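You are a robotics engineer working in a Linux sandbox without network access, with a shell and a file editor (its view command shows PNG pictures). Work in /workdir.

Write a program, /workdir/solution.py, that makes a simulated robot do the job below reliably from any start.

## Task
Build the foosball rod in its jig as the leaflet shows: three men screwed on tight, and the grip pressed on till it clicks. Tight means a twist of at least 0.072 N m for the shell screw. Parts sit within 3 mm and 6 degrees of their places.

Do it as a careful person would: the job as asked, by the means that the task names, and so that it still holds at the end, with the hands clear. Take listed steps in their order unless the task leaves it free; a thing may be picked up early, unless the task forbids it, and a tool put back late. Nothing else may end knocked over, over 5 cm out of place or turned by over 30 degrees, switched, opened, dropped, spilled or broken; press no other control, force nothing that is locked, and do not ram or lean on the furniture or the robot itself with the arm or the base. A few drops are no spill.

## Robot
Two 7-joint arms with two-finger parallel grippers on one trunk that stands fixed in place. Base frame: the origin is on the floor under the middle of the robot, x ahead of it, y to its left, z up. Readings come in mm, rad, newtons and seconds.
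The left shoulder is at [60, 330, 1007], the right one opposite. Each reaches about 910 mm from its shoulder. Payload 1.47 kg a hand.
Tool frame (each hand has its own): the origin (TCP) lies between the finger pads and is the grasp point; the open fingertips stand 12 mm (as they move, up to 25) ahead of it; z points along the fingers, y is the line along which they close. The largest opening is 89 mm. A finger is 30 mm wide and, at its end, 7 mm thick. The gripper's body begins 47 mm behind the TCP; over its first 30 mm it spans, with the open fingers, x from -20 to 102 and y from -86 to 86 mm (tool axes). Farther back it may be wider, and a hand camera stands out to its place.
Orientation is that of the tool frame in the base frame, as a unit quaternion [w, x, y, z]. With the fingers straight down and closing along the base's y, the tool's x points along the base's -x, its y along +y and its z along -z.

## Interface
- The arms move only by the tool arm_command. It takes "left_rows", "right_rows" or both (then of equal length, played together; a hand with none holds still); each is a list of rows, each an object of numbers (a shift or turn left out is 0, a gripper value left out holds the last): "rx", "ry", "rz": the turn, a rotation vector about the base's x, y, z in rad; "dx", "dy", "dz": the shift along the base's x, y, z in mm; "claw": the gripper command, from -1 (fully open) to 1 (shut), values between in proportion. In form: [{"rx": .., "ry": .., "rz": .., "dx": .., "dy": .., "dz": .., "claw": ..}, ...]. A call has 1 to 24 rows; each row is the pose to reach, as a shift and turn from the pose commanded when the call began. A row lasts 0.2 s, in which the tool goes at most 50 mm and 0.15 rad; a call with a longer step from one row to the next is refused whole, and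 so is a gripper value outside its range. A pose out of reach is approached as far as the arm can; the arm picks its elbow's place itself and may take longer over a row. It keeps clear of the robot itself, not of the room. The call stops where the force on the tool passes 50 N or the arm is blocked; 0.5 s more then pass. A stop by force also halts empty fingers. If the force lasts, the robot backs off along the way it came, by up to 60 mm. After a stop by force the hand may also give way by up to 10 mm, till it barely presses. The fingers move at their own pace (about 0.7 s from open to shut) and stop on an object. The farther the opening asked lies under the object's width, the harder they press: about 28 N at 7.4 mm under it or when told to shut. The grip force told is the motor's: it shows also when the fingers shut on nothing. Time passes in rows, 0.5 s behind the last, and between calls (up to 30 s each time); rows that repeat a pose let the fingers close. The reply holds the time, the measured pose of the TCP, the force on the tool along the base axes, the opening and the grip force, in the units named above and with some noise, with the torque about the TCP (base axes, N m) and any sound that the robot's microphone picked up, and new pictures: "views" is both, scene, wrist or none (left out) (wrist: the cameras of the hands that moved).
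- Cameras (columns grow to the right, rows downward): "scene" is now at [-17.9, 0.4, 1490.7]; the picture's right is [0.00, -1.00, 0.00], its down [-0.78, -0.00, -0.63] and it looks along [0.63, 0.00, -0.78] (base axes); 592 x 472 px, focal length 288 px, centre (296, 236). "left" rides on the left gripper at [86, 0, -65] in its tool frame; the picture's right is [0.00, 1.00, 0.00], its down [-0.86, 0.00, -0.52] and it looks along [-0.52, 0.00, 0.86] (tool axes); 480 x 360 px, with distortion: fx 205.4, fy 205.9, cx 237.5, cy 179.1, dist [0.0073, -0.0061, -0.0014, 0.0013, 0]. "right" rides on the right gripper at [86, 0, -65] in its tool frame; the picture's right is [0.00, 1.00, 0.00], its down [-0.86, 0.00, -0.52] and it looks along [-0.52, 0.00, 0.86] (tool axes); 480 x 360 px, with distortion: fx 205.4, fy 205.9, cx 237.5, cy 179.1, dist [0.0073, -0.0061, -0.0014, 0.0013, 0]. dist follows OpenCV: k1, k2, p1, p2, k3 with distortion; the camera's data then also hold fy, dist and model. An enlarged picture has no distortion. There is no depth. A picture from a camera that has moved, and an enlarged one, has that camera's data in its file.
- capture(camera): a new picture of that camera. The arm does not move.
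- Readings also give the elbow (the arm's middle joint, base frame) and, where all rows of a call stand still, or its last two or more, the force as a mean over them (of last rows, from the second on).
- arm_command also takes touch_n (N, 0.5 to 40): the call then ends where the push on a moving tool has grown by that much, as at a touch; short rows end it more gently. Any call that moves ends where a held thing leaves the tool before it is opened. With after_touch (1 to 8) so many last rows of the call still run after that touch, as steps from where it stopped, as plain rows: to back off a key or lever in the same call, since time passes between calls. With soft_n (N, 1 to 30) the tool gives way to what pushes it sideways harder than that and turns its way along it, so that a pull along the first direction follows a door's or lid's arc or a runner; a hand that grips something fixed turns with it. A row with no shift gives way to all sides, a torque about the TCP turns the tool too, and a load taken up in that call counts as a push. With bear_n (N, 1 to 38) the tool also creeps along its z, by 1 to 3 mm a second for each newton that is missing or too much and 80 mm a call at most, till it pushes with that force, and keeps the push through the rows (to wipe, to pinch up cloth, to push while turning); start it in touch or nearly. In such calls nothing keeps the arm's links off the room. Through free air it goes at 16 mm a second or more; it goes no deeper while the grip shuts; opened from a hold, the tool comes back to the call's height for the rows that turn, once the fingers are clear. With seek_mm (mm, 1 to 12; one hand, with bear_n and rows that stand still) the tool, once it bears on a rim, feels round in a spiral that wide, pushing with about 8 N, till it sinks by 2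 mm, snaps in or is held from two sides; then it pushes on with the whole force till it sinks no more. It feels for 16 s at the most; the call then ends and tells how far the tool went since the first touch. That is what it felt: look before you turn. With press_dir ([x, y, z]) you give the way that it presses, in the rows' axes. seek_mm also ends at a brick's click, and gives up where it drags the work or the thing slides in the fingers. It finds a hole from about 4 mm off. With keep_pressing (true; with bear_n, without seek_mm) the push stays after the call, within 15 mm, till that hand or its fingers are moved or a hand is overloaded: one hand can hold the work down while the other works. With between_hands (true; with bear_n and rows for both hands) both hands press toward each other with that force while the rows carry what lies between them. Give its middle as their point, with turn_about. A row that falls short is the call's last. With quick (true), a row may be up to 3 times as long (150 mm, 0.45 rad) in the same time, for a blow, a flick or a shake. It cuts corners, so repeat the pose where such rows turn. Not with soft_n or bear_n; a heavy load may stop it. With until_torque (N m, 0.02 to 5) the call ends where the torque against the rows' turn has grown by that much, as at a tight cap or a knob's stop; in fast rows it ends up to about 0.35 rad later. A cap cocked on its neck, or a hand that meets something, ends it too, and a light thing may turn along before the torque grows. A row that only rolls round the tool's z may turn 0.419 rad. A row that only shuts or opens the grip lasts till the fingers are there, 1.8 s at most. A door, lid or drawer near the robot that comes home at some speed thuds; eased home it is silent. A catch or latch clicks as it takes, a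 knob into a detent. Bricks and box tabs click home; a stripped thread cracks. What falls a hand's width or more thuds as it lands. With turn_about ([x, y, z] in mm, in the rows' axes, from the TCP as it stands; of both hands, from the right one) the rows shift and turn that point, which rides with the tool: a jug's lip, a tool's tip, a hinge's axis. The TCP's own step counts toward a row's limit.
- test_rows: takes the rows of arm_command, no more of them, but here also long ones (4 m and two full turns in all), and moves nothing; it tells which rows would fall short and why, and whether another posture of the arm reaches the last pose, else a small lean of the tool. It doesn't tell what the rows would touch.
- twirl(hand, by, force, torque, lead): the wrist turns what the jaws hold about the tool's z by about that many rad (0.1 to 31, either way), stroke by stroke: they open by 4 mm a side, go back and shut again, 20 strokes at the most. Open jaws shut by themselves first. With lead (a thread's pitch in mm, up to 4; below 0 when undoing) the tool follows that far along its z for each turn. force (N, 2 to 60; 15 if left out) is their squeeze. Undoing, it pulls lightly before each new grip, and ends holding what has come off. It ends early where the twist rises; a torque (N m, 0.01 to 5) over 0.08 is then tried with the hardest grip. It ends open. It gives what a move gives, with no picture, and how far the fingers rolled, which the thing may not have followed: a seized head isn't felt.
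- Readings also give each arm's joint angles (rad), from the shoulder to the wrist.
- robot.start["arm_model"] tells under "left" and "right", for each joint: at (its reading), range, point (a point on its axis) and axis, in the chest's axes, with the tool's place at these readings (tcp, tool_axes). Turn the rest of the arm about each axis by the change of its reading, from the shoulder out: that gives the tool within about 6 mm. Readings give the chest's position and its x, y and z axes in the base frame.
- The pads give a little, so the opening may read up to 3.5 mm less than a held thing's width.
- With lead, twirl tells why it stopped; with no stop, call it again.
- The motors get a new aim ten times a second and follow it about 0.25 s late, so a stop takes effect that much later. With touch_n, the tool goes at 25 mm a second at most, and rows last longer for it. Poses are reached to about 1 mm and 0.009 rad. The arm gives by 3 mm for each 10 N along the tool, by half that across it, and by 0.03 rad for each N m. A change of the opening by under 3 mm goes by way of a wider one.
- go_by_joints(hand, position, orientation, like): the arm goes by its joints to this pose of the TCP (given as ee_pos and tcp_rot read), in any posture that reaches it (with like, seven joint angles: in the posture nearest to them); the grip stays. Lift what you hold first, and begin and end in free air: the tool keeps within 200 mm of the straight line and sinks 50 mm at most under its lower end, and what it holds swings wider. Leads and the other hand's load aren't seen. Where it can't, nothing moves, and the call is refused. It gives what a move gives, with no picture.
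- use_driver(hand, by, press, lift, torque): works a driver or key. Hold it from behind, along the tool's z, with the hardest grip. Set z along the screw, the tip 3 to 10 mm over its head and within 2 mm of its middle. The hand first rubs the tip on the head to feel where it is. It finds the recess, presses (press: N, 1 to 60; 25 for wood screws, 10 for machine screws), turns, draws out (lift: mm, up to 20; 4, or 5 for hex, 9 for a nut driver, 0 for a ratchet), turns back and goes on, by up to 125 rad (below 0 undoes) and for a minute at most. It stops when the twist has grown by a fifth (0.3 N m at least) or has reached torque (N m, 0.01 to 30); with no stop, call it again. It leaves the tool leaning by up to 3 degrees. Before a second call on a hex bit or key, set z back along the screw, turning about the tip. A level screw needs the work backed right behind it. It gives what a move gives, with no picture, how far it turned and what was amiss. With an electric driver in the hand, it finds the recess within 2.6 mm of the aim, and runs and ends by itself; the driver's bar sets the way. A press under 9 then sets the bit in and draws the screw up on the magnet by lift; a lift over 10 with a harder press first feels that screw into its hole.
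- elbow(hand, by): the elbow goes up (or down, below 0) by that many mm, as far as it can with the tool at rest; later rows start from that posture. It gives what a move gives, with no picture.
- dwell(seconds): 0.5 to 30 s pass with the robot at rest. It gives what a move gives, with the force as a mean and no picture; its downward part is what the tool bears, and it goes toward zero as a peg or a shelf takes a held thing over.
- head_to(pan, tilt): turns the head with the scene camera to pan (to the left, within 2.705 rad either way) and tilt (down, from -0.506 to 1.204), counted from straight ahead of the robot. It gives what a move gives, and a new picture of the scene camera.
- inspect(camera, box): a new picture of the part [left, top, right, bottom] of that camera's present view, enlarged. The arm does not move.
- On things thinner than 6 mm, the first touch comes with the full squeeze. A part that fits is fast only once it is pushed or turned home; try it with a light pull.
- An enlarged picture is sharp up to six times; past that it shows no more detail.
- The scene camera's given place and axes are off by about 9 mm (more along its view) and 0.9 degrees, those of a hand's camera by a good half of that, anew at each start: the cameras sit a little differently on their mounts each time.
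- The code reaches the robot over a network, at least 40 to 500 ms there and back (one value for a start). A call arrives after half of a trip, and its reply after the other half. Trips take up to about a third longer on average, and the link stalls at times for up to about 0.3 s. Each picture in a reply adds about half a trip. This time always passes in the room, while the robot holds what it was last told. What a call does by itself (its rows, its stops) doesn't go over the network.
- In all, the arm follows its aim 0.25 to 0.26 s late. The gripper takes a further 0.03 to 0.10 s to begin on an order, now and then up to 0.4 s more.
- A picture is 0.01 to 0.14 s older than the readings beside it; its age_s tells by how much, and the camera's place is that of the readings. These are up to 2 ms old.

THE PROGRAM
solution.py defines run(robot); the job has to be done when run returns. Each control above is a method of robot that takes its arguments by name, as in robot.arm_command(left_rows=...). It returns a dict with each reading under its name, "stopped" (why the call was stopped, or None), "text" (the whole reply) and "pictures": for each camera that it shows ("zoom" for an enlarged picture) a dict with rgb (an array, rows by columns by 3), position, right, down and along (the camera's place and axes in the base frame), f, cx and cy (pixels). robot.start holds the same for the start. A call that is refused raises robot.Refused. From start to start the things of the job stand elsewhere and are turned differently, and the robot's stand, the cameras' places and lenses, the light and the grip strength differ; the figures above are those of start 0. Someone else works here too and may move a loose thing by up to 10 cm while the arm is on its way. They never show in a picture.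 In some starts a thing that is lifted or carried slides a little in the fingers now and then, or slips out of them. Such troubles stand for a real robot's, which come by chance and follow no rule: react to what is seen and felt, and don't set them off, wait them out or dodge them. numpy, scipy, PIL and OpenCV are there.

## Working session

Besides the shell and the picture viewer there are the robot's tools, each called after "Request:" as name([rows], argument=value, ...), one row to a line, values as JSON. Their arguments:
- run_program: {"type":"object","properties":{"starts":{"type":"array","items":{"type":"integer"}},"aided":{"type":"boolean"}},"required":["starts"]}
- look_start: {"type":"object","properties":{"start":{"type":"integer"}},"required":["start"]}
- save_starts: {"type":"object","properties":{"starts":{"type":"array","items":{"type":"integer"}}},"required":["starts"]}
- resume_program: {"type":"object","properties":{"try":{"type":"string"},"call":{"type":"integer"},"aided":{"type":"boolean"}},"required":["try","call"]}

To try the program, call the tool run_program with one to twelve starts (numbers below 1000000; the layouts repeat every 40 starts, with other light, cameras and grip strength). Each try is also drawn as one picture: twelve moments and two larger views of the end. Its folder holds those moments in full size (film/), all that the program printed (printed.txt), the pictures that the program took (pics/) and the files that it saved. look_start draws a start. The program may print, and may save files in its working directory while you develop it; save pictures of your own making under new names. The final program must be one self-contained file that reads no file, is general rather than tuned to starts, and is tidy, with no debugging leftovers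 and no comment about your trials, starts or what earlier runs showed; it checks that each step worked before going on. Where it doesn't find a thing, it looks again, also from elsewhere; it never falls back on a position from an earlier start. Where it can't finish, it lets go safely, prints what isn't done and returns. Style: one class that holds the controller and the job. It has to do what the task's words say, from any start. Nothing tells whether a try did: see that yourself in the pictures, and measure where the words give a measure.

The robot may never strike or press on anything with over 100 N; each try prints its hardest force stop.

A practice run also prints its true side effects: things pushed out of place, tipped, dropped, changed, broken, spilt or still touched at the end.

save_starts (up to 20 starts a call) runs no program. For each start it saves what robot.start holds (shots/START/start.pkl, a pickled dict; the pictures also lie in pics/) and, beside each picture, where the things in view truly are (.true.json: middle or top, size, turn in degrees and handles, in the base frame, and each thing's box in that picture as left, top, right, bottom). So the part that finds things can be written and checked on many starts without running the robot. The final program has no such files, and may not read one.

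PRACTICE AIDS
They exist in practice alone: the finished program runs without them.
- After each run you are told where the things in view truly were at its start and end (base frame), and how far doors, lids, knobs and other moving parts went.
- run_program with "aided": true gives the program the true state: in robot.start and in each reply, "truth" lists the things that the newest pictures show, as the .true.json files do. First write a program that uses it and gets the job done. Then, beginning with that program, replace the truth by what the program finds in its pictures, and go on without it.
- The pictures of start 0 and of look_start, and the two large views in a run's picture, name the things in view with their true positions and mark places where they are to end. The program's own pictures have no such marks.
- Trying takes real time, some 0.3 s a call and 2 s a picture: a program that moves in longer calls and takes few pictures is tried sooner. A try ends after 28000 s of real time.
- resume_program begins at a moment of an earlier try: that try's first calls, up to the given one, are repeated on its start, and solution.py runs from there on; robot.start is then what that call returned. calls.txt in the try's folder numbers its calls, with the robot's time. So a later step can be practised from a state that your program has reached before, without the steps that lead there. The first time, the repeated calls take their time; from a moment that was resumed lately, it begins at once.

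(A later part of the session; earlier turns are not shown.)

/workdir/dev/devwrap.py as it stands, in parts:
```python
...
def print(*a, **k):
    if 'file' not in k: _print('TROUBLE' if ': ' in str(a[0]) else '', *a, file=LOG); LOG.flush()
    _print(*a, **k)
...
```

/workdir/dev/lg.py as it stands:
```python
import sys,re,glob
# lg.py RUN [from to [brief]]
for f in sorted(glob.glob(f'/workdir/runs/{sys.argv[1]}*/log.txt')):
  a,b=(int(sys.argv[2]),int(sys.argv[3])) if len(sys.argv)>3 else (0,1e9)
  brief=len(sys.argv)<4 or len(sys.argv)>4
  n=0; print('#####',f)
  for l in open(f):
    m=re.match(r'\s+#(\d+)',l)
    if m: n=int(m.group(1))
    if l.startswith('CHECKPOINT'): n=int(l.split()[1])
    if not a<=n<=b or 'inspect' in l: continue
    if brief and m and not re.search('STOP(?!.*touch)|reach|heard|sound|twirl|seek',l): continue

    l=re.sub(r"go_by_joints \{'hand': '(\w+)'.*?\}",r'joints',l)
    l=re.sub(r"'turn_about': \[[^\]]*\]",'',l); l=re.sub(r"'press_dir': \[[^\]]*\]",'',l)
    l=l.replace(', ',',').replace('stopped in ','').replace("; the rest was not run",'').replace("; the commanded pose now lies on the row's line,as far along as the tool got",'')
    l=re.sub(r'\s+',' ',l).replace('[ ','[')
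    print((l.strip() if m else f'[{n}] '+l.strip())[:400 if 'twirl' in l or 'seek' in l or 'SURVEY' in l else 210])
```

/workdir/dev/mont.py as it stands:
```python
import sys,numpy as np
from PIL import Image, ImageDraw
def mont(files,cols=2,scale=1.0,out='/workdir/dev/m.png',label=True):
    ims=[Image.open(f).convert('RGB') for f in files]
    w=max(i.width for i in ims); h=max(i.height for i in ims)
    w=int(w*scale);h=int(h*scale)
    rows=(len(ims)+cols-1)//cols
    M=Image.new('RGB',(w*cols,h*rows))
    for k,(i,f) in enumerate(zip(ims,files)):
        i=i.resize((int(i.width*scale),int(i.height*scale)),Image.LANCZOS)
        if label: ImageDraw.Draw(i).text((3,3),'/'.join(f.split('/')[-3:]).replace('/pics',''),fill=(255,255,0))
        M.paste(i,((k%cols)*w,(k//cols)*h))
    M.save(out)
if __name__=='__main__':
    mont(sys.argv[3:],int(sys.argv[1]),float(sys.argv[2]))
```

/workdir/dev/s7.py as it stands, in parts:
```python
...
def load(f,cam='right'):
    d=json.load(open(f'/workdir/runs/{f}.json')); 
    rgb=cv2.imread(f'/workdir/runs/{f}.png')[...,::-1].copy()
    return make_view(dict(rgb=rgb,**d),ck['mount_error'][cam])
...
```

```bash
cd /workdir; python3 dev/lg.py 031_start6 561 630 | cut -c1-190
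```

```text
##### /workdir/runs/031_start6/log.txt
#561 t1282 rx3 [623.5,-219.1,842.5] F[-0.5,-0.1,-0.9] T[0.02,0.0,-0.04] w0.1 g16.7
[561] HEIGHT 3.26
[561] CHECKPOINT 561 == tightening the right screw (real 1821 s)
[561] PICK driver right 1.8 at [-133. -183. -3.] to [-132. -145. -6.]
#562 t1283 rx2 [622.6,-218.8,882.3] F[-1.0,0.5,-1.0] T[-0.02,0.03,0.03] w0.1 g17.3
#563 t1285 joints rx0 [509.5,-234.2,886.6] F[0.4,-0.8,-0.6] T[0.01,0.01,0.02] w0.1 g17.4
#564 t1287 rx4 [508.7,-233.3,819.1] F[-0.2,0.5,-0.1] T[-0.01,0.03,-0.02] w39.9 g0.1
[565] FIT driver 0.89 moved [1.77 0.98 -0.25] [0 -2 -6] in jig [-132.6 -142.7 -5.9]
#566 t1288 rx2 [508.0,-233.1,786.3] F[-0.2,-0.3,-0.2] T[0.01,0.0,0.06] w39.9 g0.1
#567 t1289 {'touch_n': 4} rx4 [508.0,-232.5,770.8] F[0.7,-0.3,-0.4] T[-0.01,0.01,-0.03] w39.9 g0.1
#568 t1290 rx2 [508.0,-232.7,769.3] F[-0.5,-0.5,0.2] T[-0.02,0.02,0.01] w39.9 g0.1
#569 t1292 rx1 [507.8,-232.6,769.4] F[-0.2,-0.3,0.2] T[-0.04,0.03,0.01] w33.6 g21.1
#570 t1293 rx3 [508.2,-233.1,793.5] F[-0.4,0.1,-0.8] T[-0.02,-0.02,0.0] w33.6 g21.3
#571 t1294 rx2 [508.0,-233.4,825.3] F[0.0,0.6,-1.4] T[-0.06,-0.03,0.02] w33.6 g20.9
#572 t1298 rx16 [493.9,-245.0,1018.0] F[-0.2,0.1,-1.6] T[0.02,0.01,-0.02] w33.6 g20.9 q[0.08,-0.12,0.11,2.03,0.01,1.23,-0.0]
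#573 t1301 joints rx0 [611.2,-221.8,1017.0] F[0.2,0.0,-1.3] T[0.0,0.0,0.01] w33.6 g20.9
#574 t1304 rx15 [584.4,-162.6,964.4] F[0.7,0.9,-1.0] T[-0.01,-0.01,0.02] w33.6 g20.3 q[-0.14,0.73,-0.04,1.73,-1.64,-1.32,0.7]
[575] FIT driver 0.86 moved [-0.63 0.15 -1.6 ] [0 10 2] in jig [-54.4 -118.8 145.3]
[576] FIT blade 0.93 moved [-0. 0.02 -0.02] [0 3 0] in jig [-54.3 -118.8 145.3]
#577 t1307 rx9 [619.8,-232.5,964.0] F[0.2,-0.4,-0.9] T[-0.01,-0.02,0.03] w33.6 g20.7 q[-0.22,0.9,-0.1,1.39,-1.73,-1.44,0.87]
[578] FIT front 0.72 moved [-0.68 0.74 0. ] [0 0 12] in jig [-0.7 -189.3 13.1]
#579 t1309 rx4 [620.1,-232.2,956.6] F[0.2,-0.7,0.6] T[-0.02,-0.03,0.02] w33.6 g20.5
#580 t1311 {'touch_n': 3} rx15 [620.1,-232.7,950.1] F[-0.7,-1.0,0.3] T[0.0,0.01,0.0] w33.6 g21.3 q[-0.22,0.92,-0.09,1.41,-1.72,-1.44,0.84] STOP:row 10 (right hand): touch
[581] SET tip-head [0.29 0.82 -1.68] [([624.0,-220.0,775.0],-47.0)]
#582 t1314 {'bear_n': 10,,'keep_pressing': True,} rx8 [615.9,-230.3,950.0] F[-0.3,0.2,10.1] T[0.04,-0.06,-0.01] w33.2 g20.0 q[-0.24,0.68,-0.07,1.91,-1.45,-1.23,0.57]
[582] TWIST -0.015 tip [-17.29 -188.16 27.82] az 0.99
#583 t1316 {'bear_n': 10,,'keep_pressing': True,} rx8 [613.5,-227.8,949.7] F[0.1,-0.3,8.8] T[0.07,-0.12,-0.01] w33.5 g21.2 q[-0.18,0.51,-0.04,2.28,-1.01,-1.12,0.31]
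[583] TWIST -0.006 tip [-15.82 -188.71 27.59] az 0.69
#584 t1318 {'bear_n': 10,,'keep_pressing': True,} rx8 [612.2,-225.0,948.8] F[-1.0,-0.7,10.6] T[0.01,-0.11,0.07] w33.5 g20.8 q[-0.01,0.4,0.01,2.51,-0.43,-1.1,0.09]
#585 t1319 dwell {'seconds': 0.5}
[585] TWIST 0.039 tip [-15.13 -189.93 26.68] az 0.39
#586 t1322 {'bear_n': 10,,'keep_pressing': True,} rx8 [611.5,-222.0,949.0] F[-0.2,-1.1,8.7] T[-0.11,-0.14,0.1] w33.5 g21.4 q[0.22,0.39,0.07,2.54,0.21,-1.11,-0.07]
#587 t1323 dwell {'seconds': 0.5}
#588 t1324 dwell {'seconds': 0.5}
#589 t1325 dwell {'seconds': 0.5}
#590 t1326 dwell {'seconds': 0.5}
#591 t1327 dwell {'seconds': 0.5}
[591] TWIST 0.096 tip [-15.24 -191.32 26.75] az 0.1
#592 t1329 {'bear_n': 10,,'keep_pressing': True,} rx6 [609.6,-219.9,948.6] F[0.8,-1.1,9.2] T[-0.12,-0.22,0.15] w33.5 g21.0 q[0.38,0.44,0.1,2.45,0.63,-1.13,-0.18]
#593 t1330 dwell {'seconds': 0.5}
#594 t1331 dwell {'seconds': 0.5}
#595 t1332 dwell {'seconds': 0.5}
#596 t1333 dwell {'seconds': 0.5}
#597 t1334 dwell {'seconds': 0.5}
[597] TWIST 0.129 tip [-15.47 -192.04 26.64] az -0.11
#598 t1336 {'bear_n': 10,,'keep_pressing': True,} rx6 [611.1,-216.2,948.8] F[1.0,-0.5,10.6] T[-0.23,-0.19,0.14] w33.3 g20.7 q[0.48,0.51,0.12,2.28,1.0,-1.15,-0.34]
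#599 t1337 dwell {'seconds': 0.5}
#600 t1338 dwell {'seconds': 0.5}
#601 t1340 dwell {'seconds': 0.5}
#602 t1341 dwell {'seconds': 0.5}
#603 t1342 dwell {'seconds': 0.5}
[603] TWIST 0.135 tip [-16.08 -192.07 26.7 ] az -0.3
#604 t1344 {'bear_n': 10,,'keep_pressing': True,} rx6 [610.0,-219.5,948.8] F[0.1,0.3,10.4] T[-0.05,-0.17,-0.07] w33.3 g20.8 q[0.37,0.43,0.09,2.46,0.6,-1.12,-0.17]
[605] SWEPT tip-head [4.1 -1.64 -2.73] [([624.0,-220.0,775.0],-90.0)]
#606 t1346 {'touch_n': 3} rx8 [608.6,-219.4,949.5] F[0.3,0.5,0.6] T[0.0,-0.1,-0.03] w33.3 g21.3 q[0.37,0.42,0.09,2.47,0.6,-1.11,-0.17] STOP:row 7 (right hand): touch
#607 t1348 {'touch_n': 3} rx8 [608.9,-218.2,963.2] F[0.2,0.5,0.0] T[0.0,0.0,0.0] w33.3 g21.3 q[0.38,0.36,0.1,2.48,0.63,-1.06,-0.22]
#608 t1349 rx4 [608.5,-218.7,987.6] F[0.2,-0.7,-1.3] T[0.0,0.0,0.01] w33.3 g21.3
#609 t1351 rx6 [609.4,-221.7,997.4] F[-0.2,0.2,-1.1] T[0.02,0.03,0.04] w33.3 g21.0 q[0.16,0.2,0.04,2.58,0.01,-0.94,-0.01]
#610 t1354 joints rx0 [491.0,-245.6,1018.1] F[-0.5,-0.9,-1.3] T[0.08,-0.1,-0.03] w33.3 g20.4
#611 t1358 rx16 [508.4,-231.2,824.8] F[-0.4,0.0,-0.9] T[-0.06,-0.01,-0.01] w33.3 g21.3 q[0.1,0.17,0.04,2.31,0.35,0.65,1.48]
#612 t1360 rx4 [508.0,-232.2,782.7] F[-0.4,0.1,-1.3] T[-0.04,-0.02,0.01] w33.3 g21.0
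#613 t1362 {'touch_n': 2.5} rx7 [508.2,-232.3,769.7] F[-0.6,-0.7,-1.0] T[0.02,0.02,0.01] w33.3 g21.4 q[0.16,0.3,0.0,2.31,0.43,0.52,1.4] STOP:row 7 (right hand): touch
#614 t1363 rx1 [508.0,-231.5,769.6] F[-0.5,-0.1,-0.3] T[0.03,0.01,-0.03] w41.8 g0.0
#615 t1364 rx5 [508.1,-232.9,814.4] F[0.4,0.4,0.4] T[0.01,-0.04,-0.02] w41.8 g0.1
[615] CHECKPOINT 615 == the grip (real 1934 s)
[615] PICK grip right 0.4 at [70. -480. -2.] to [0. -514. 12.]
#616 t1366 rx3 [508.9,-232.6,886.7] F[-0.2,-0.3,0.3] T[-0.03,0.01,-0.01] w41.8 g0.0
#617 t1369 joints rx0 [704.4,-521.1,882.8] F[-0.3,-0.8,-0.3] T[-0.02,0.01,-0.01] w41.8 g0.1
#618 t1371 rx4 [712.4,-525.1,819.5] F[-0.7,-1.2,-0.8] T[0.01,-0.01,0.05] w45.9 g0.0
[619] FIT grip 0.92 moved [2.19 0.2 0.21] [0 2 -1] in jig [69.8 -477.8 -2.3]
#620 t1372 rx2 [713.7,-521.6,787.0] F[-0.2,0.0,-0.2] T[0.01,0.03,0.04] w45.9 g0.1
#621 t1374 {'touch_n': 4} rx4 [713.3,-522.4,771.2] F[0.3,-0.4,-0.3] T[-0.03,-0.01,-0.01] w45.9 g0.0
#622 t1374 rx2 [713.3,-522.4,769.2] F[0.3,-0.6,0.2] T[-0.03,0.02,-0.03] w45.9 g0.1
#623 t1376 rx1 [713.2,-522.5,769.2] F[0.2,0.0,-0.4] T[0.04,-0.01,0.02] w31.4 g21.3
#624 t1377 rx3 [712.8,-522.2,794.4] F[0.0,-0.3,-0.4] T[-0.01,0.01,0.01] w31.4 g21.1
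#625 t1378 rx1 [713.7,-522.3,819.6] F[-0.4,0.3,0.0] T[0.0,0.01,0.03] w31.4 g20.7
#626 t1379 rx3 [642.5,-558.1,820.1] F[0.8,-0.5,-0.9] T[-0.04,0.0,-0.03] w31.4 g21.0
#627 t1381 rx4 [643.4,-558.5,782.6] F[-0.5,-0.6,-0.3] T[0.05,-0.03,-0.03] w31.4 g21.4
[628] FIT grip 0.95 moved [-0.9 0.3 0.94] [0 8 -1] in jig [-0.2 -514.6 12.2]
#629 t1382 rx1 [642.8,-551.6,783.6] F[-0.6,0.6,-0.9] T[-0.01,0.03,0.02] w31.4 g20.5
#630 t1383 rx2 [644.1,-550.7,782.6] F[-0.7,0.2,-1.0] T[0.0,0.04,0.0] w31.4 g21.2
```

View /workdir/runs/031_start6/film.png

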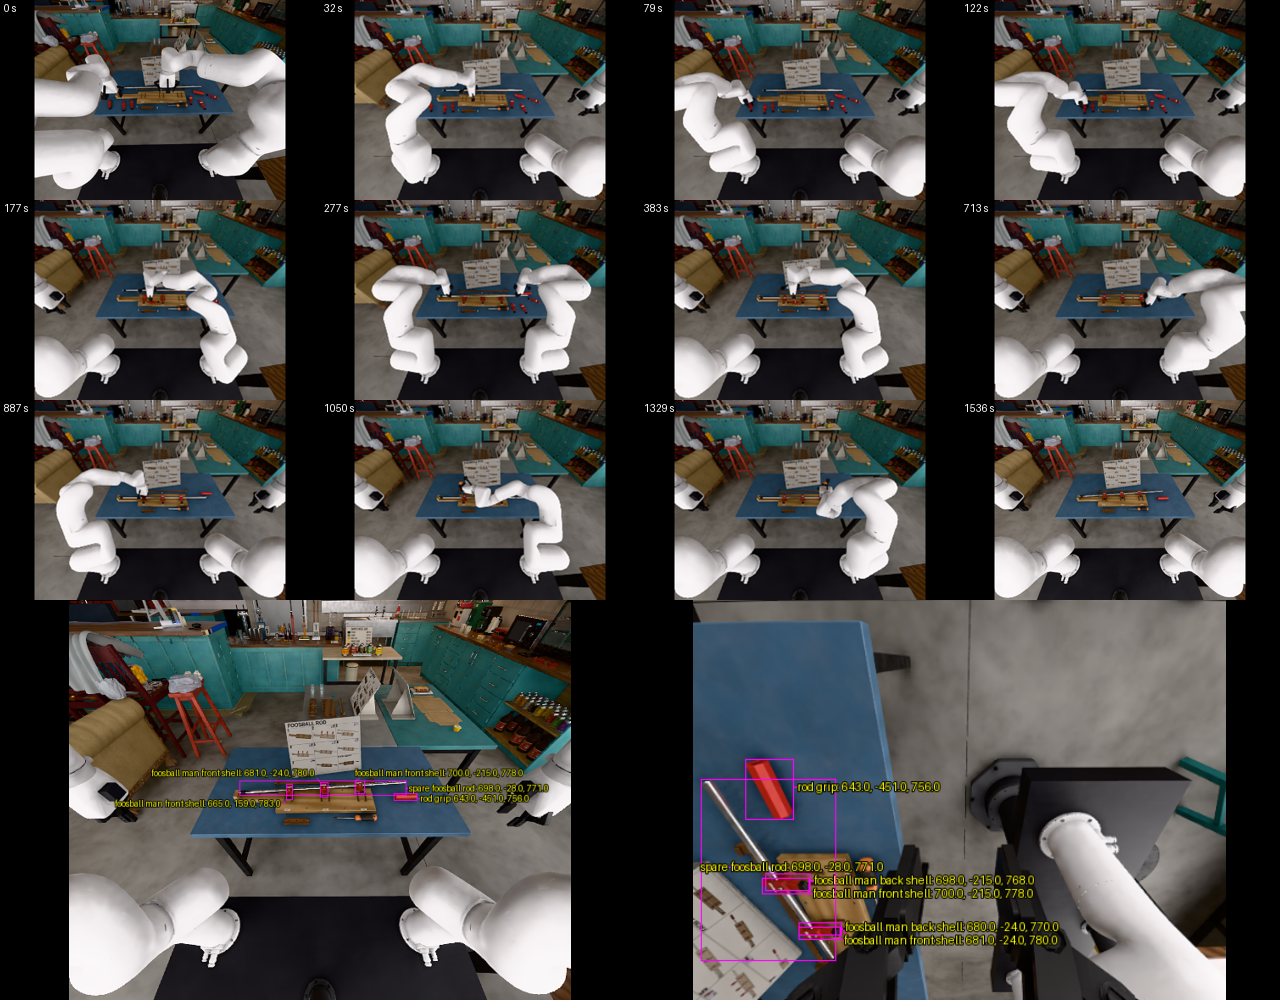

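```bash
cd /workdir; python3 dev/lg.py 031_start6 628 660 | cut -c1-330; python3 dev/lg.py 031_start1 624 645 | cut -c1-330;  python3 dev/lg.py 031_start9 0 9999 b | tail -12 | cut -c1-250
```

```text
##### /workdir/runs/031_start6/log.txt
[628] FIT grip 0.95 moved [-0.9 0.3 0.94] [0 8 -1] in jig [-0.2 -514.6 12.2]
#629 t1382 rx1 [642.8,-551.6,783.6] F[-0.6,0.6,-0.9] T[-0.01,0.03,0.02] w31.4 g20.5
#630 t1383 rx2 [644.1,-550.7,782.6] F[-0.7,0.2,-1.0] T[0.0,0.04,0.0] w31.4 g21.2
#631 t1384 rx2 [642.9,-550.9,783.6] F[0.4,-0.1,-1.0] T[-0.04,-0.02,-0.01] w31.4 g20.8
#632 t1385 rx2 [644.3,-550.9,783.3] F[0.0,0.8,0.1] T[0.01,0.02,-0.02] w31.4 g20.5
#633 t1386 rx2 [644.2,-550.9,783.2] F[0.0,-1.0,-0.2] T[0.0,-0.02,0.0] w31.4 g20.9
#634 t1387 rx2 [643.1,-549.9,783.1] F[-0.7,-0.1,-0.6] T[-0.02,-0.01,0.01] w31.4 g20.3
#635 t1388 rx2 [643.2,-549.9,782.9] F[-0.2,-0.4,-0.3] T[0.0,0.01,-0.01] w31.4 g20.6
#636 t1389 {'touch_n': 2.5} rx11 [643.6,-549.8,782.8] F[0.3,-1.0,-0.2] T[0.01,-0.03,-0.01] w31.4 g21.1 q[-0.28,0.74,-0.11,1.53,0.1,0.88,1.15] STOP:row 4 (right hand): touch
#637 t1406 {'bear_n': 8,'seek_mm': 3,} rx2 [645.0,-549.9,782.7] F[0.7,-8.6,0.6] T[-0.01,-0.02,0.06] w31.4 g20.7 the right tool went since the first touch: [2.1,0.0,-0.6]
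[637] SLID short 12.34 [1.6 -506.04 12.2 ]
[637] TROUBLE the grip: the grip does not go onto the rod
#638 t1408 rx2 [643.1,-549.6,813.5] F[-0.5,-8.7,-3.4] T[-0.36,-0.04,0.02] w31.4 g20.8
#639 t1409 rx1 [647.7,-541.6,819.8] F[-0.3,0.2,0.3] T[0.0,0.0,0.02] w31.4 g20.9
#640 t1411 rx1 [644.7,-551.9,819.9] F[0.4,-0.8,-0.8] T[-0.01,-0.01,0.0] w31.4 g20.4
#641 t1412 rx3 [713.3,-520.7,817.8] F[-0.4,0.1,-0.9] T[0.02,0.03,0.0] w31.4 g20.9
#642 t1413 rx4 [712.6,-521.9,780.8] F[-0.2,0.9,-0.4] T[0.02,-0.02,0.01] w31.4 g20.7
#643 t1415 {'touch_n': 2.5} rx7 [713.7,-521.8,769.7] F[0.1,0.1,-0.3] T[-0.03,0.03,0.04] w31.4 g20.9 q[-0.22,0.98,-0.11,1.14,0.12,1.03,1.22] STOP:row 6 (right hand): touch
#644 t1416 rx1 [712.8,-521.7,769.5] F[0.8,0.3,-0.3] T[0.02,0.0,-0.01] w39.8 g0.0
#645 t1418 rx5 [713.1,-521.5,815.1] F[0.2,0.4,0.7] T[0.01,0.03,0.02] w39.8 g0.0
#646 t1419 rx2 [710.6,-521.5,866.0] F[-0.3,-0.2,-0.9] T[0.02,-0.01,-0.01] w39.8 g0.1
#647 t1422 joints rx0 [299.2,-560.6,1059.9] F[-0.9,-0.4,-0.3] T[-0.02,-0.01,0.0] w39.8 g0.1
[650] SURVEY [('driver',-137,-179,0.76),('grip',70,-477,1.0)] 7529
[650] PICK grip right 0.4 at [70. -477. -2.] to [0. -514. 12.]
#651 t1426 joints rx0 [710.4,-521.1,865.0] F[0.4,0.1,0.4] T[0.0,-0.01,-0.06] w39.8 g0.0
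#652 t1427 rx3 [712.7,-522.0,818.9] F[0.0,0.2,0.0] T[-0.02,0.02,0.01] w44.3 g0.1
[653] FIT grip 0.91 moved [0.2 0.05 0.32] [0 1 9] in jig [69.4 -477.1 -2.2]
#654 t1428 rx2 [713.3,-520.7,788.1] F[0.1,-0.3,-0.1] T[0.02,-0.01,0.0] w44.3 g0.0
#655 t1430 rx2 [712.3,-521.8,786.8] F[1.0,-0.1,-0.7] T[0.01,0.03,0.03] w44.3 g0.1
#656 t1431 {'touch_n': 4} rx4 [712.9,-521.0,771.7] F[-0.7,0.2,-0.4] T[0.0,0.02,-0.03] w44.3 g0.1
#657 t1432 rx2 [712.7,-522.3,769.7] F[0.0,-0.6,0.4] T[0.01,0.02,0.02] w44.3 g0.0
#658 t1433 rx2 [712.9,-521.0,769.6] F[-0.2,-0.2,0.9] T[-0.01,-0.01,-0.02] w44.3 g0.1
#659 t1434 rx1 [712.5,-521.1,768.6] F[0.5,-0.2,0.2] T[0.01,0.01,0.0] w31.6 g20.8
#660 t1435 rx3 [712.2,-520.8,794.0] F[-0.7,-0.9,-0.6] T[0.02,-0.02,-0.01] w31.6 g21.3
##### /workdir/runs/031_start1/log.txt
#624 t1372 rx1 [596.6,-680.1,768.0] F[-1.1,-0.2,-0.1] T[0.0,0.02,-0.02] w31.1 g28.0
#625 t1373 rx3 [597.0,-681.2,793.4] F[-0.7,-0.9,-0.8] T[-0.02,0.01,0.03] w31.1 g27.8
#626 t1374 rx1 [596.0,-681.7,817.6] F[0.3,0.2,-0.7] T[-0.02,0.01,0.04] w31.1 g28.0
#627 t1376 rx4 [689.4,-654.4,818.9] F[0.6,0.2,0.7] T[0.01,0.0,-0.01] w31.1 g27.8
#628 t1378 rx4 [693.4,-654.6,783.0] F[0.2,0.0,-0.1] T[0.0,0.02,-0.02] w31.1 g28.2
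[629] FIT grip 0.86 moved [-0.46 0.13 0.9 ] [0 15 -5] in jig [0.7 -513.1 13.5]
#630 t1379 rx1 [693.3,-649.5,780.7] F[0.0,-0.4,-0.9] T[-0.01,0.02,-0.01] w31.1 g27.5
#631 t1380 rx2 [693.4,-648.4,781.7] F[1.2,0.4,-0.4] T[0.0,-0.05,0.01] w31.1 g27.7
#632 t1382 rx2 [692.3,-648.6,781.5] F[0.5,0.0,-0.8] T[-0.03,-0.01,0.0] w31.1 g27.7
#633 t1383 {'touch_n': 2.5} rx10 [692.3,-647.1,782.1] F[1.0,-0.6,0.3] T[0.01,-0.01,0.0] w31.1 g28.2 q[-0.35,1.01,-0.12,1.08,-0.08,0.99,1.2] STOP:row 4 (right hand): touch
#634 t1400 {'bear_n': 8,'seek_mm': 3,} rx2 [692.6,-646.7,781.6] F[-0.4,-7.8,0.4] T[-0.08,0.0,0.07] w31.1 g27.9 the right tool went since the first touch: [1.0,0.3,-0.8]
[634] SLID short 11.38 [-0.19 -505.17 12.07]
[634] TROUBLE the grip: the grip does not go onto the rod
#635 t1401 rx2 [690.2,-646.2,815.6] F[0.0,-9.0,-3.4] T[-0.32,0.03,0.02] w31.1 g27.9
#636 t1403 rx4 [600.4,-672.0,819.8] F[0.1,-0.3,-0.8] T[0.01,-0.03,-0.02] w31.1 g28.0
#637 t1404 rx2 [597.3,-679.5,817.0] F[-0.8,-0.9,-1.3] T[-0.02,-0.01,-0.02] w31.1 g28.0
#638 t1406 rx4 [597.4,-681.2,777.9] F[0.4,0.1,-0.9] T[0.02,-0.01,-0.01] w31.1 g28.0
#639 t1407 {'touch_n': 2.5} rx7 [597.5,-680.1,768.8] F[1.0,0.3,0.4] T[-0.05,0.01,0.03] w31.1 g28.4 q[-0.4,0.76,-0.18,1.57,-0.06,0.72,1.1] STOP:row 6 (right hand): touch
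#640 t1408 rx1 [596.5,-680.2,768.8] F[0.3,-0.9,0.2] T[0.01,0.01,0.02] w38.4 g0.1
#641 t1410 rx5 [596.1,-680.8,812.9] F[0.3,-0.9,0.3] T[0.04,0.0,0.01] w38.4 g0.0
#642 t1411 rx2 [596.3,-680.7,861.6] F[-0.3,0.1,-0.8] T[-0.02,-0.01,-0.01] w38.4 g0.0
#643 t1413 joints rx0 [299.7,-559.7,1060.3] F[-1.1,0.5,-0.1] T[0.02,0.0,0.04] w38.4 g0.1
[984] TWIST 0.12 tip [-19.19 -193.59 28.06] az -1.25
#985 t1933 {'bear_n': 10,,'keep_pressing': True,} lx6 [570.9,-261.1,950.2] F[-1.8,1.2,10.4] T[0.13,0.18,0.16] w33.6 g28.0 q[0.63,1.31,-0.27,0.59,-1.4,-0.91,1.38] left hand out of reach,approached as far as the 
[990] TWIST 0.162 tip [-19.66 -194.26 27.85] az -1.42
#991 t1942 {'bear_n': 10,,'keep_pressing': True,} lx7 [570.7,-261.3,950.1] F[0.5,1.3,8.6] T[0.01,0.0,0.0] w32.9 g27.9 q[0.69,1.11,-0.24,1.03,-1.19,-0.85,1.06] left hand out of reach,approached as far as the arm
[992] SWEPT tip-head [1.02 -3.36 -1.68] [([574.0,-270.0,775.0],26.0)]
[1001] CHECKPOINT 1001 == the grip (real 2984 s)
[1001] PICK grip right 0.3 at [72. -512. -2.] to [-0. -514. 12.]
[1006] FIT grip 0.87 moved [1.49 1.78 0.4 ] [0 1 6] in jig [69.8 -510. -2.1]
[1015] FIT grip 0.93 moved [-0.2 0.71 0.16] [0 10 -3] in jig [-1.1 -514.6 14.2]
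[1019] SLID short -1.97 [-0.21 -491.65 12.64]
#1021 t1994 rx3 [594.0,-540.0,783.9] F[-1.0,-4.8,-0.6] T[-0.16,0.03,0.13] w31.0 g27.3 heard: snap | stops so far: 1
[1026] The rod is built.
```

```bash
cd /workdir; ls shots | tr '\n' ' '; python3 - <<'E'
import json,glob
for s in sorted(int(x.split('/')[-1]) for x in glob.glob('shots/*')):
    f=glob.glob(f'shots/{s}/pics/*scene*.true.json') or glob.glob(f'shots/{s}/**/*scene*.true.json',recursive=True)
    if not f: continue
    d=json.load(open(f[0])); d=d if isinstance(d,list) else d.get('things',d)
    g=[x for x in d if 'grip' in x['name']]
    j=[x for x in d if 'jig' in x['name']]
    print(s,[(x['centre'],x.get('yaw')) for x in g],[(x['centre'],x.get('yaw')) for x in j])
E
python3 dev/mont.py 3 0.9 runs/031_start6/fit_0619.jpg runs/031_start6/fit_0628.jpg runs/031_start1/fit_0629.jpg runs/031_start9/fit_1006.jpg runs/031_start9/fit_1015.jpg runs/031_start6/fit_0653.jpg
```

```text
0 1 10 11 12 13 14 15 16 17 18 19 2 20 21 22 23 24 25 26 27 28 29 3 4 5 6 7 8 9 0 [([649.0, -482.0, 756.0], -26.0)] []
1 [([745.0, -459.0, 756.0], -6.0)] []
2 [([696.0, -493.0, 756.0], -6.0)] []
3 [([736.0, -293.0, 756.0], -34.0)] []
4 [([604.0, -357.0, 756.0], -16.0)] []
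5 [([604.0, -340.0, 756.0], -38.0)] []
6 [([673.0, -430.0, 756.0], -42.0)] []
7 [([757.0, -363.0, 756.0], -24.0)] []
8 [([708.0, -412.0, 756.0], -21.0)] []
9 [([603.0, -493.0, 756.0], -21.0)] []
10 [([693.0, -436.0, 756.0], -38.0)] []
11 [([642.0, -360.0, 756.0], -51.0)] []
12 [([651.0, -371.0, 756.0], -24.0)] []
13 [([592.0, -370.0, 756.0], -36.0)] []
14 [([755.0, -379.0, 756.0], -24.0)] []
15 [([669.0, -505.0, 756.0], -22.0)] []
16 [([614.0, -421.0, 756.0], -26.0)] []
17 [([784.0, -352.0, 756.0], -5.0)] []
18 [([729.0, -308.0, 756.0], -3.0)] []
19 [([735.0, -384.0, 756.0], -37.0)] []
20 [([653.0, -404.0, 756.0], -15.0)] []
21 [([816.0, -374.0, 756.0], -27.0)] []
22 [([517.0, -469.0, 756.0], -15.0)] []
23 [([689.0, -477.0, 756.0], -3.0)] []
24 [([702.0, -416.0, 756.0], -1.0)] []
25 [([583.0, -338.0, 756.0], -13.0)] []
26 [([608.0, -533.0, 756.0], -17.0)] []
27 [([885.0, -336.0, 756.0], -14.0)] []
28 [([616.0, -370.0, 756.0], -19.0)] []
29 [([703.0, -305.0, 756.0], -21.0)] []
```

View /workdir/dev/m.png

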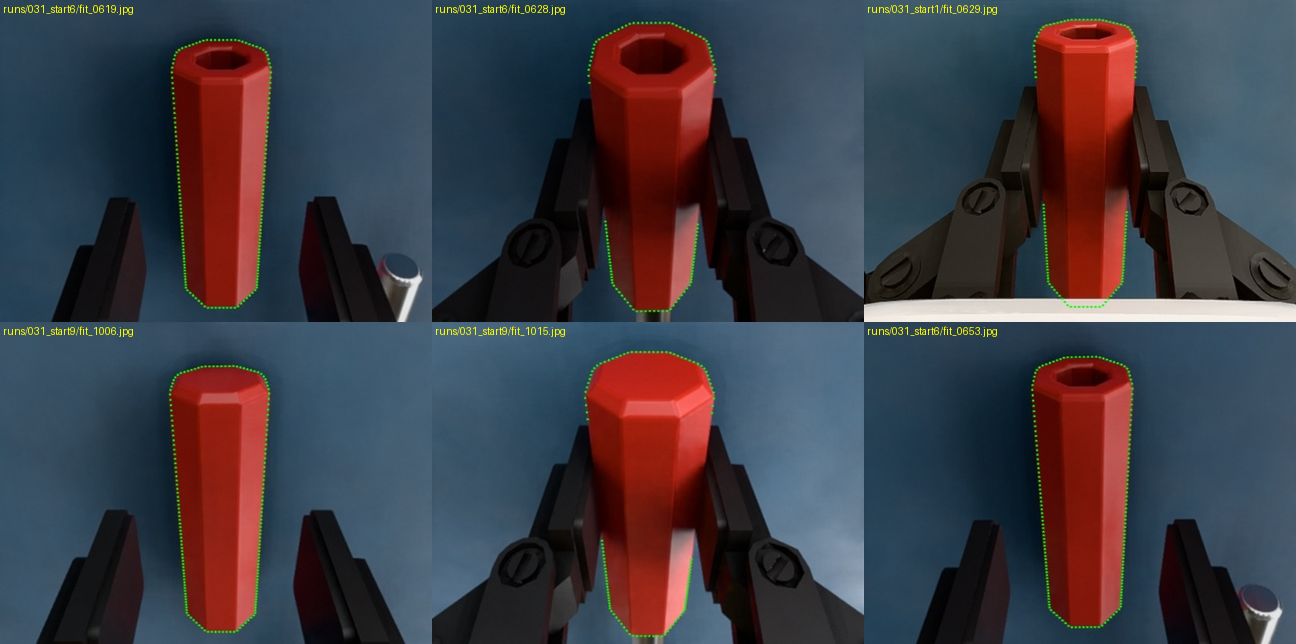

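```bash
cd /workdir; python3 - <<'E'
import pickle,numpy as np
s=pickle.load(open('shots/0/start.pkl','rb'))
for h in ('left','right'):
    m=s['arm_model'][h]
    print(h,{k:v for k,v in m.items() if k!='joints'})
    for j in m.get('joints',[]): print(j)
E
grep -h "joints allow" -r runs/031_start9/*.txt | head -3; grep -l test_rows dev/*.py; grep -h test_rows runs/*/calls.txt | head -3 | cut -c1-400
```

```text
left {'at': [1.11335, -0.33598, -0.70738, 1.94988, -0.21747, 1.45403, -2.68187], 'range': [[-3.05433, 3.05433], [-2.02458, 2.05949], [-3.05433, 3.05433], [-0.05236, 3.15905], [-3.05433, 3.05433], [-1.65806, 3.10669], [-3.05433, 3.05433]], 'point': [[60.0, 330.0, 0.0], [60.0, 330.0, 0.0], [17.3, 416.7, 276.6], [64.6, 398.0, 289.8], [384.7, 258.0, 325.0], [384.7, 258.0, 325.0], [452.8, 224.3, 228.0]], 'axis': [[0.0, 0.0, -1.0], [0.8972, 0.4417, 0.0], [0.1456, -0.2959, -0.9441], [0.4109, 0.8861, -0.2143], [-0.89, 0.4409, 0.1166], [0.4439, 0.8961, 0.0], [0.0, 0.0, 1.0]], 'slides': [False, False, False, False, False, False, False], 'tcp': [452.8, 224.3, 78.2], 'tool_axes': [[-1.0, 0.0002, 0.0], [0.0002, 1.0, 0.0], [0.0, 0.0, -1.0]]}
right {'at': [0.82048, -0.15149, -0.31503, 2.05408, -0.04957, 1.2322, -2.61625], 'range': [[-3.05433, 3.05433], [-2.02458, 2.05949], [-3.05433, 3.05433], [-0.05236, 3.15905], [-3.05433, 3.05433], [-1.65806, 3.10669], [-3.05433, 3.05433]], 'point': [[60.0, -330.0, 0.0], [60.0, -330.0, 0.0], [29.8, -362.4, 289.6], [75.4, -337.4, 297.2], [379.1, -165.8, 256.4], [379.1, -165.8, 256.4], [444.8, -127.7, 159.4]], 'axis': [[0.0, 0.0, 1.0], [-0.7315, 0.6819, 0.0], [-0.1029, -0.1104, 0.9885], [-0.4866, 0.8724, 0.0468], [0.816, 0.473, -0.3322], [-0.5015, 0.8652, 0.0], [0.0, 0.0, -1.0]], 'slides': [False, False, False, False, False, False, False], 'tcp':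 [444.8, -127.7, 9.6], 'tool_axes': [[-1.0, 0.0002, 0.0], [0.0002, 1.0, 0.0], [0.0, 0.0, -1.0]]}
dev/e1.py
35 46.5 s test_rows
36 47.0 s test_rows
37 47.5 s test_rows
```

```bash
cd /workdir; for s in 1 3 5 6 9; do echo == $s; grep -h "PICK driver\|^SET\|^TWIST\|^SWEPT\|== tight" runs/031_start$s/log.txt | awk '{ if ($1=="TWIST") printf "%s@%s ", $2, $NF; else print substr($0,1,110)}' | cut -c1-330 | head -24; done
```

```text
== 1
CHECKPOINT 340 == tightening the middle screw (real 1037 s)
PICK driver right 1.1 at [-151. -191.   -2.] to [-147. -153.   -5.]
SET tip-head [ 0.18  0.57 -0.64] [([674.0, -130.0, 775.0], -23.0)]
-0.008@1.41 -0.079@1.11 0.132@0.81 SWEPT tip-head [ 2.62  1.41 -1.63] [([674.0, -130.0, 775.0], -28.0)]
CHECKPOINT 444 == tightening the left screw (real 1580 s)
PICK driver right 1.1 at [-148. -193.   -3.] to [-143. -155.   -5.]
SET tip-head [-0.27  0.23 -0.83] [([674.0, 60.0, 775.0], 66.0)]
0.038@1.37 0.028@1.07 0.079@0.77 0.181@0.48 SWEPT tip-head [ 3.36  1.19 -1.85] [([674.0, 60.0, 775.0], 47.0)]
CHECKPOINT 548 == tightening the right screw (real 1965 s)
PICK driver right 1.1 at [-151. -189.   -2.] to [-145. -151.   -5.]
SET tip-head [-1.66 -0.35  1.35] [([674.0, -321.0, 775.0], -9.0)]
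0.039@0.82 -0.01@0.52 0.05@0.22 -0.094@-0.08 0.027@-0.38 0.098@-0.68 0.095@-0.88 0.18@-1.07 SWEPT tip-head [ 1.5  -0.73 -1.93] [([674.0, -320.0, 775.0], -43.0)]
== 3
CHECKPOINT 323 == tightening the middle screw (real 751 s)
PICK driver left 0.8 at [-152. -155.   -2.] to [-149. -117.   -5.]
SET tip-head [ 0.84  0.2  -2.41] [([524.0, 70.0, 775.0], -47.0)]
0.069@0.29 0.082@-0.01 0.127@-0.31 0.17@-0.51 SWEPT tip-head [ 2.15 -2.66 -2.83] [([524.0, 70.0, 775.0], -99.0)]
CHECKPOINT 440 == tightening the left screw (real 1415 s)
PICK driver left 0.8 at [-151. -156.   -3.] to [-148. -118.   -5.]
SET tip-head [-0.9   0.13  0.17] [([524.0, 260.0, 775.0], 86.0)]
0.015@0.65 0.008@0.35 0.043@0.05 0.02@-0.25 0.029@-0.55 0.166@-0.85 SWEPT tip-head [ 1.59 -0.3  -3.03] [([524.0, 260.0, 775.0], 62.0)]
CHECKPOINT 530 == tightening the right screw (real 1706 s)
PICK driver left 0.8 at [-152. -156.   -3.] to [-149. -118.   -6.]
SET tip-head [0.33 1.46 0.9 ] [([524.0, -120.0, 775.0], -88.0)]
0.042@0.25 0.045@0.24 -0.012@0.24 0.006@0.23 0.037@0.23 0.019@0.23 -0.022@0.23 0.004@0.22 -0.014@0.21 -0.032@0.21 -0.003@0.2 -0.012@0.2 -0.014@0.19 0.038@0.19 0.017@0.18 -0.006@0.18 -0.028@0.17 -0.031@0.17 0.023@0.16 -0.047@0.15 -0.001@0.14 0.021@0.14 0.019@0.13 -0.033@0.13 0.01@0.13 -0.034@0.12 -0.0@0.11 -0.001@0.11 0.043@0.1 -
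== 5
CHECKPOINT 315 == tightening the middle screw (real 826 s)
PICK driver left 0.8 at [-177. -122.   -2.] to [-174.  -84.   -5.]
SET tip-head [ 0.8   0.85 -0.74] [([574.0, 20.0, 775.0], 14.0)]
-0.015@0.26 0.034@-0.04 0.062@-0.34 0.069@-0.64 0.139@-0.94 SWEPT tip-head [ 2.29 -3.54 -2.69] [([574.0, 20.0, 775.0], -37.0)]
CHECKPOINT 430 == tightening the left screw (real 1421 s)
PICK driver left 0.8 at [-176. -123.   -3.] to [-173.  -85.   -5.]
SET tip-head [ 0.69  1.27 -1.42] [([574.0, 210.0, 775.0], 46.0)]
0.023@0.57 0.013@0.28 0.019@-0.03 0.043@-0.32 0.051@-0.62 0.112@-0.92 0.133@-1.12 SWEPT tip-head [ 1.72 -1.82 -2.59] [([574.0, 210.0, 775.0], -47.0)]
PICK driver left 0.8 at [-178. -122.   -2.] to [-175.  -84.   -5.]
SET tip-head [ 0.94 -0.3   1.96] [([572.0, 210.0, 778.0], -38.0)]
0.078@0.58 0.165@0.28 SWEPT tip-head [2.27 0.35 0.74] [([574.0, 210.0, 778.0], -55.0)]
CHECKPOINT 604 == tightening the right screw (real 1941 s)
PICK driver left 0.8 at [-177. -123.   -3.] to [-175.  -85.   -5.]
PICK driver left 0.8 at [-181. -123.   -2.] to [-177.  -85.   -5.]
PICK driver left 0.8 at [-181. -123.   -2.] to [-178.  -85.   -5.]
== 6
CHECKPOINT 350 == tightening the middle screw (real 910 s)
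PICK driver right 1.5 at [-135. -181.   -2.] to [-135. -143.   -5.]
SET tip-head [ 0.09  0.69 -1.44] [([624.0, -30.0, 775.0], 4.0)]
0.107@1.29 0.134@1.09 SWEPT tip-head [ 0.78  2.21 -2.42] [([624.0, -30.0, 775.0], -11.0)]
CHECKPOINT 457 == tightening the left screw (real 1501 s)
PICK driver right 1.8 at [-133. -183.   -3.] to [-131. -145.   -5.]
SET tip-head [-0.41  0.88 -1.35] [([624.0, 160.0, 775.0], 35.0)]
0.028@1.52 -0.02@1.22 0.021@0.92 -0.034@0.62 0.112@0.32 0.134@0.13 SWEPT tip-head [ 4.01  0.62 -2.23] [([624.0, 160.0, 775.0], 22.0)]
CHECKPOINT 561 == tightening the right screw (real 1821 s)
PICK driver right 1.8 at [-133. -183.   -3.] to [-132. -145.   -6.]
SET tip-head [ 0.29  0.82 -1.68] [([624.0, -220.0, 775.0], -47.0)]
-0.015@0.99 -0.006@0.69 0.039@0.39 0.096@0.1 0.129@-0.11 0.135@-0.3 SWEPT tip-head [ 4.1  -1.64 -2.73] [([624.0, -220.0, 775.0], -90.0)]
== 9
CHECKPOINT 319 == tightening the middle screw (real 1056 s)
PICK driver left 0.8 at [-159.  -90.   -2.] to [-160.  -52.   -5.]
SET tip-head [-4.51 10.31 -2.29] [([574.0, -81.0, 775.0], -11.0)]
0.042@0.12 0.045@-0.18 0.051@-0.48 0.034@-0.78 0.049@-1.08 0.027@-1.38 0.032@-1.67 0.007@-1.67 -0.005@-1.67 0.045@-1.67 0.032@-1.67 0.012@-1.67 0.016@-1.67 0.006@-1.67 -0.004@-1.67 -0.027@-1.67 0.011@-1.67 0.026@-1.67 0.036@-1.67 -0.009@-1.67 0.017@-1.67 0.031@-1.67 -0.012@-1.67 -0.02@-1.67 0.013@-1.67 0.014@-1.67 -0.01@-1.67 0.
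SET tip-head [-3.83  8.19 -2.41] [([574.0, -80.0, 775.0], -11.0)]
0.028@0.33 -0.002@0.33 0.021@0.33 -0.024@0.3 0.037@0.3 -0.004@0.3 -0.035@0.3 0.04@0.3 -0.009@0.29 -0.002@0.28 0.03@0.28 -0.007@0.28 0.006@0.27 0.028@0.27 -0.018@0.26 0.009@0.25 -0.008@0.24 0.012@0.24 -0.037@0.23 -0.005@0.23 -0.069@0.22 -0.006@0.21 -0.048@0.21 -0.046@0.21 -0.022@0.2 -0.059@0.19 0.014@0.19 0.026@0.18 -0.003@0.17 -
CHECKPOINT 771 == tightening the left screw (real 2296 s)
PICK driver left 0.8 at [-158.  -92.   -3.] to [-159.  -54.   -5.]
SET tip-head [ 0.89  0.1  -0.84] [([574.0, 109.0, 775.0], 46.0)]
0.034@0.4 0.047@0.1 0.071@-0.2 0.066@-0.5 0.093@-0.8 0.109@-1.0 0.168@-1.2 SWEPT tip-head [ 1.   -2.4  -1.09] [([574.0, 110.0, 775.0], -50.0)]
PICK driver left 0.8 at [-161.  -82.   -2.] to [-161.  -44.   -5.]
SET tip-head [ 0.69  0.85 -0.97] [([574.0, 110.0, 775.0], -42.0)]
0.158@0.4 SWEPT tip-head [ 1.33  0.74 -1.42] [([574.0, 110.0, 775.0], -50.0)]
CHECKPOINT 941 == tightening the right screw (real 2812 s)
PICK driver left 0.8 at [-160.  -84.   -3.] to [-161.  -46.   -6.]
SET tip-head [ 1.06  1.11 -0.21] [([573.0, -271.0, 775.0], 77.0)]
0.02@-0.16 0.023@-0.46 0.074@-0.75 0.097@-1.06 0.12@-1.25 0.162@-1.42 SWEPT tip-head [ 1.02 -3.36 -1.68] [([574.0, -270.0, 775.0], 26.0)]
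```

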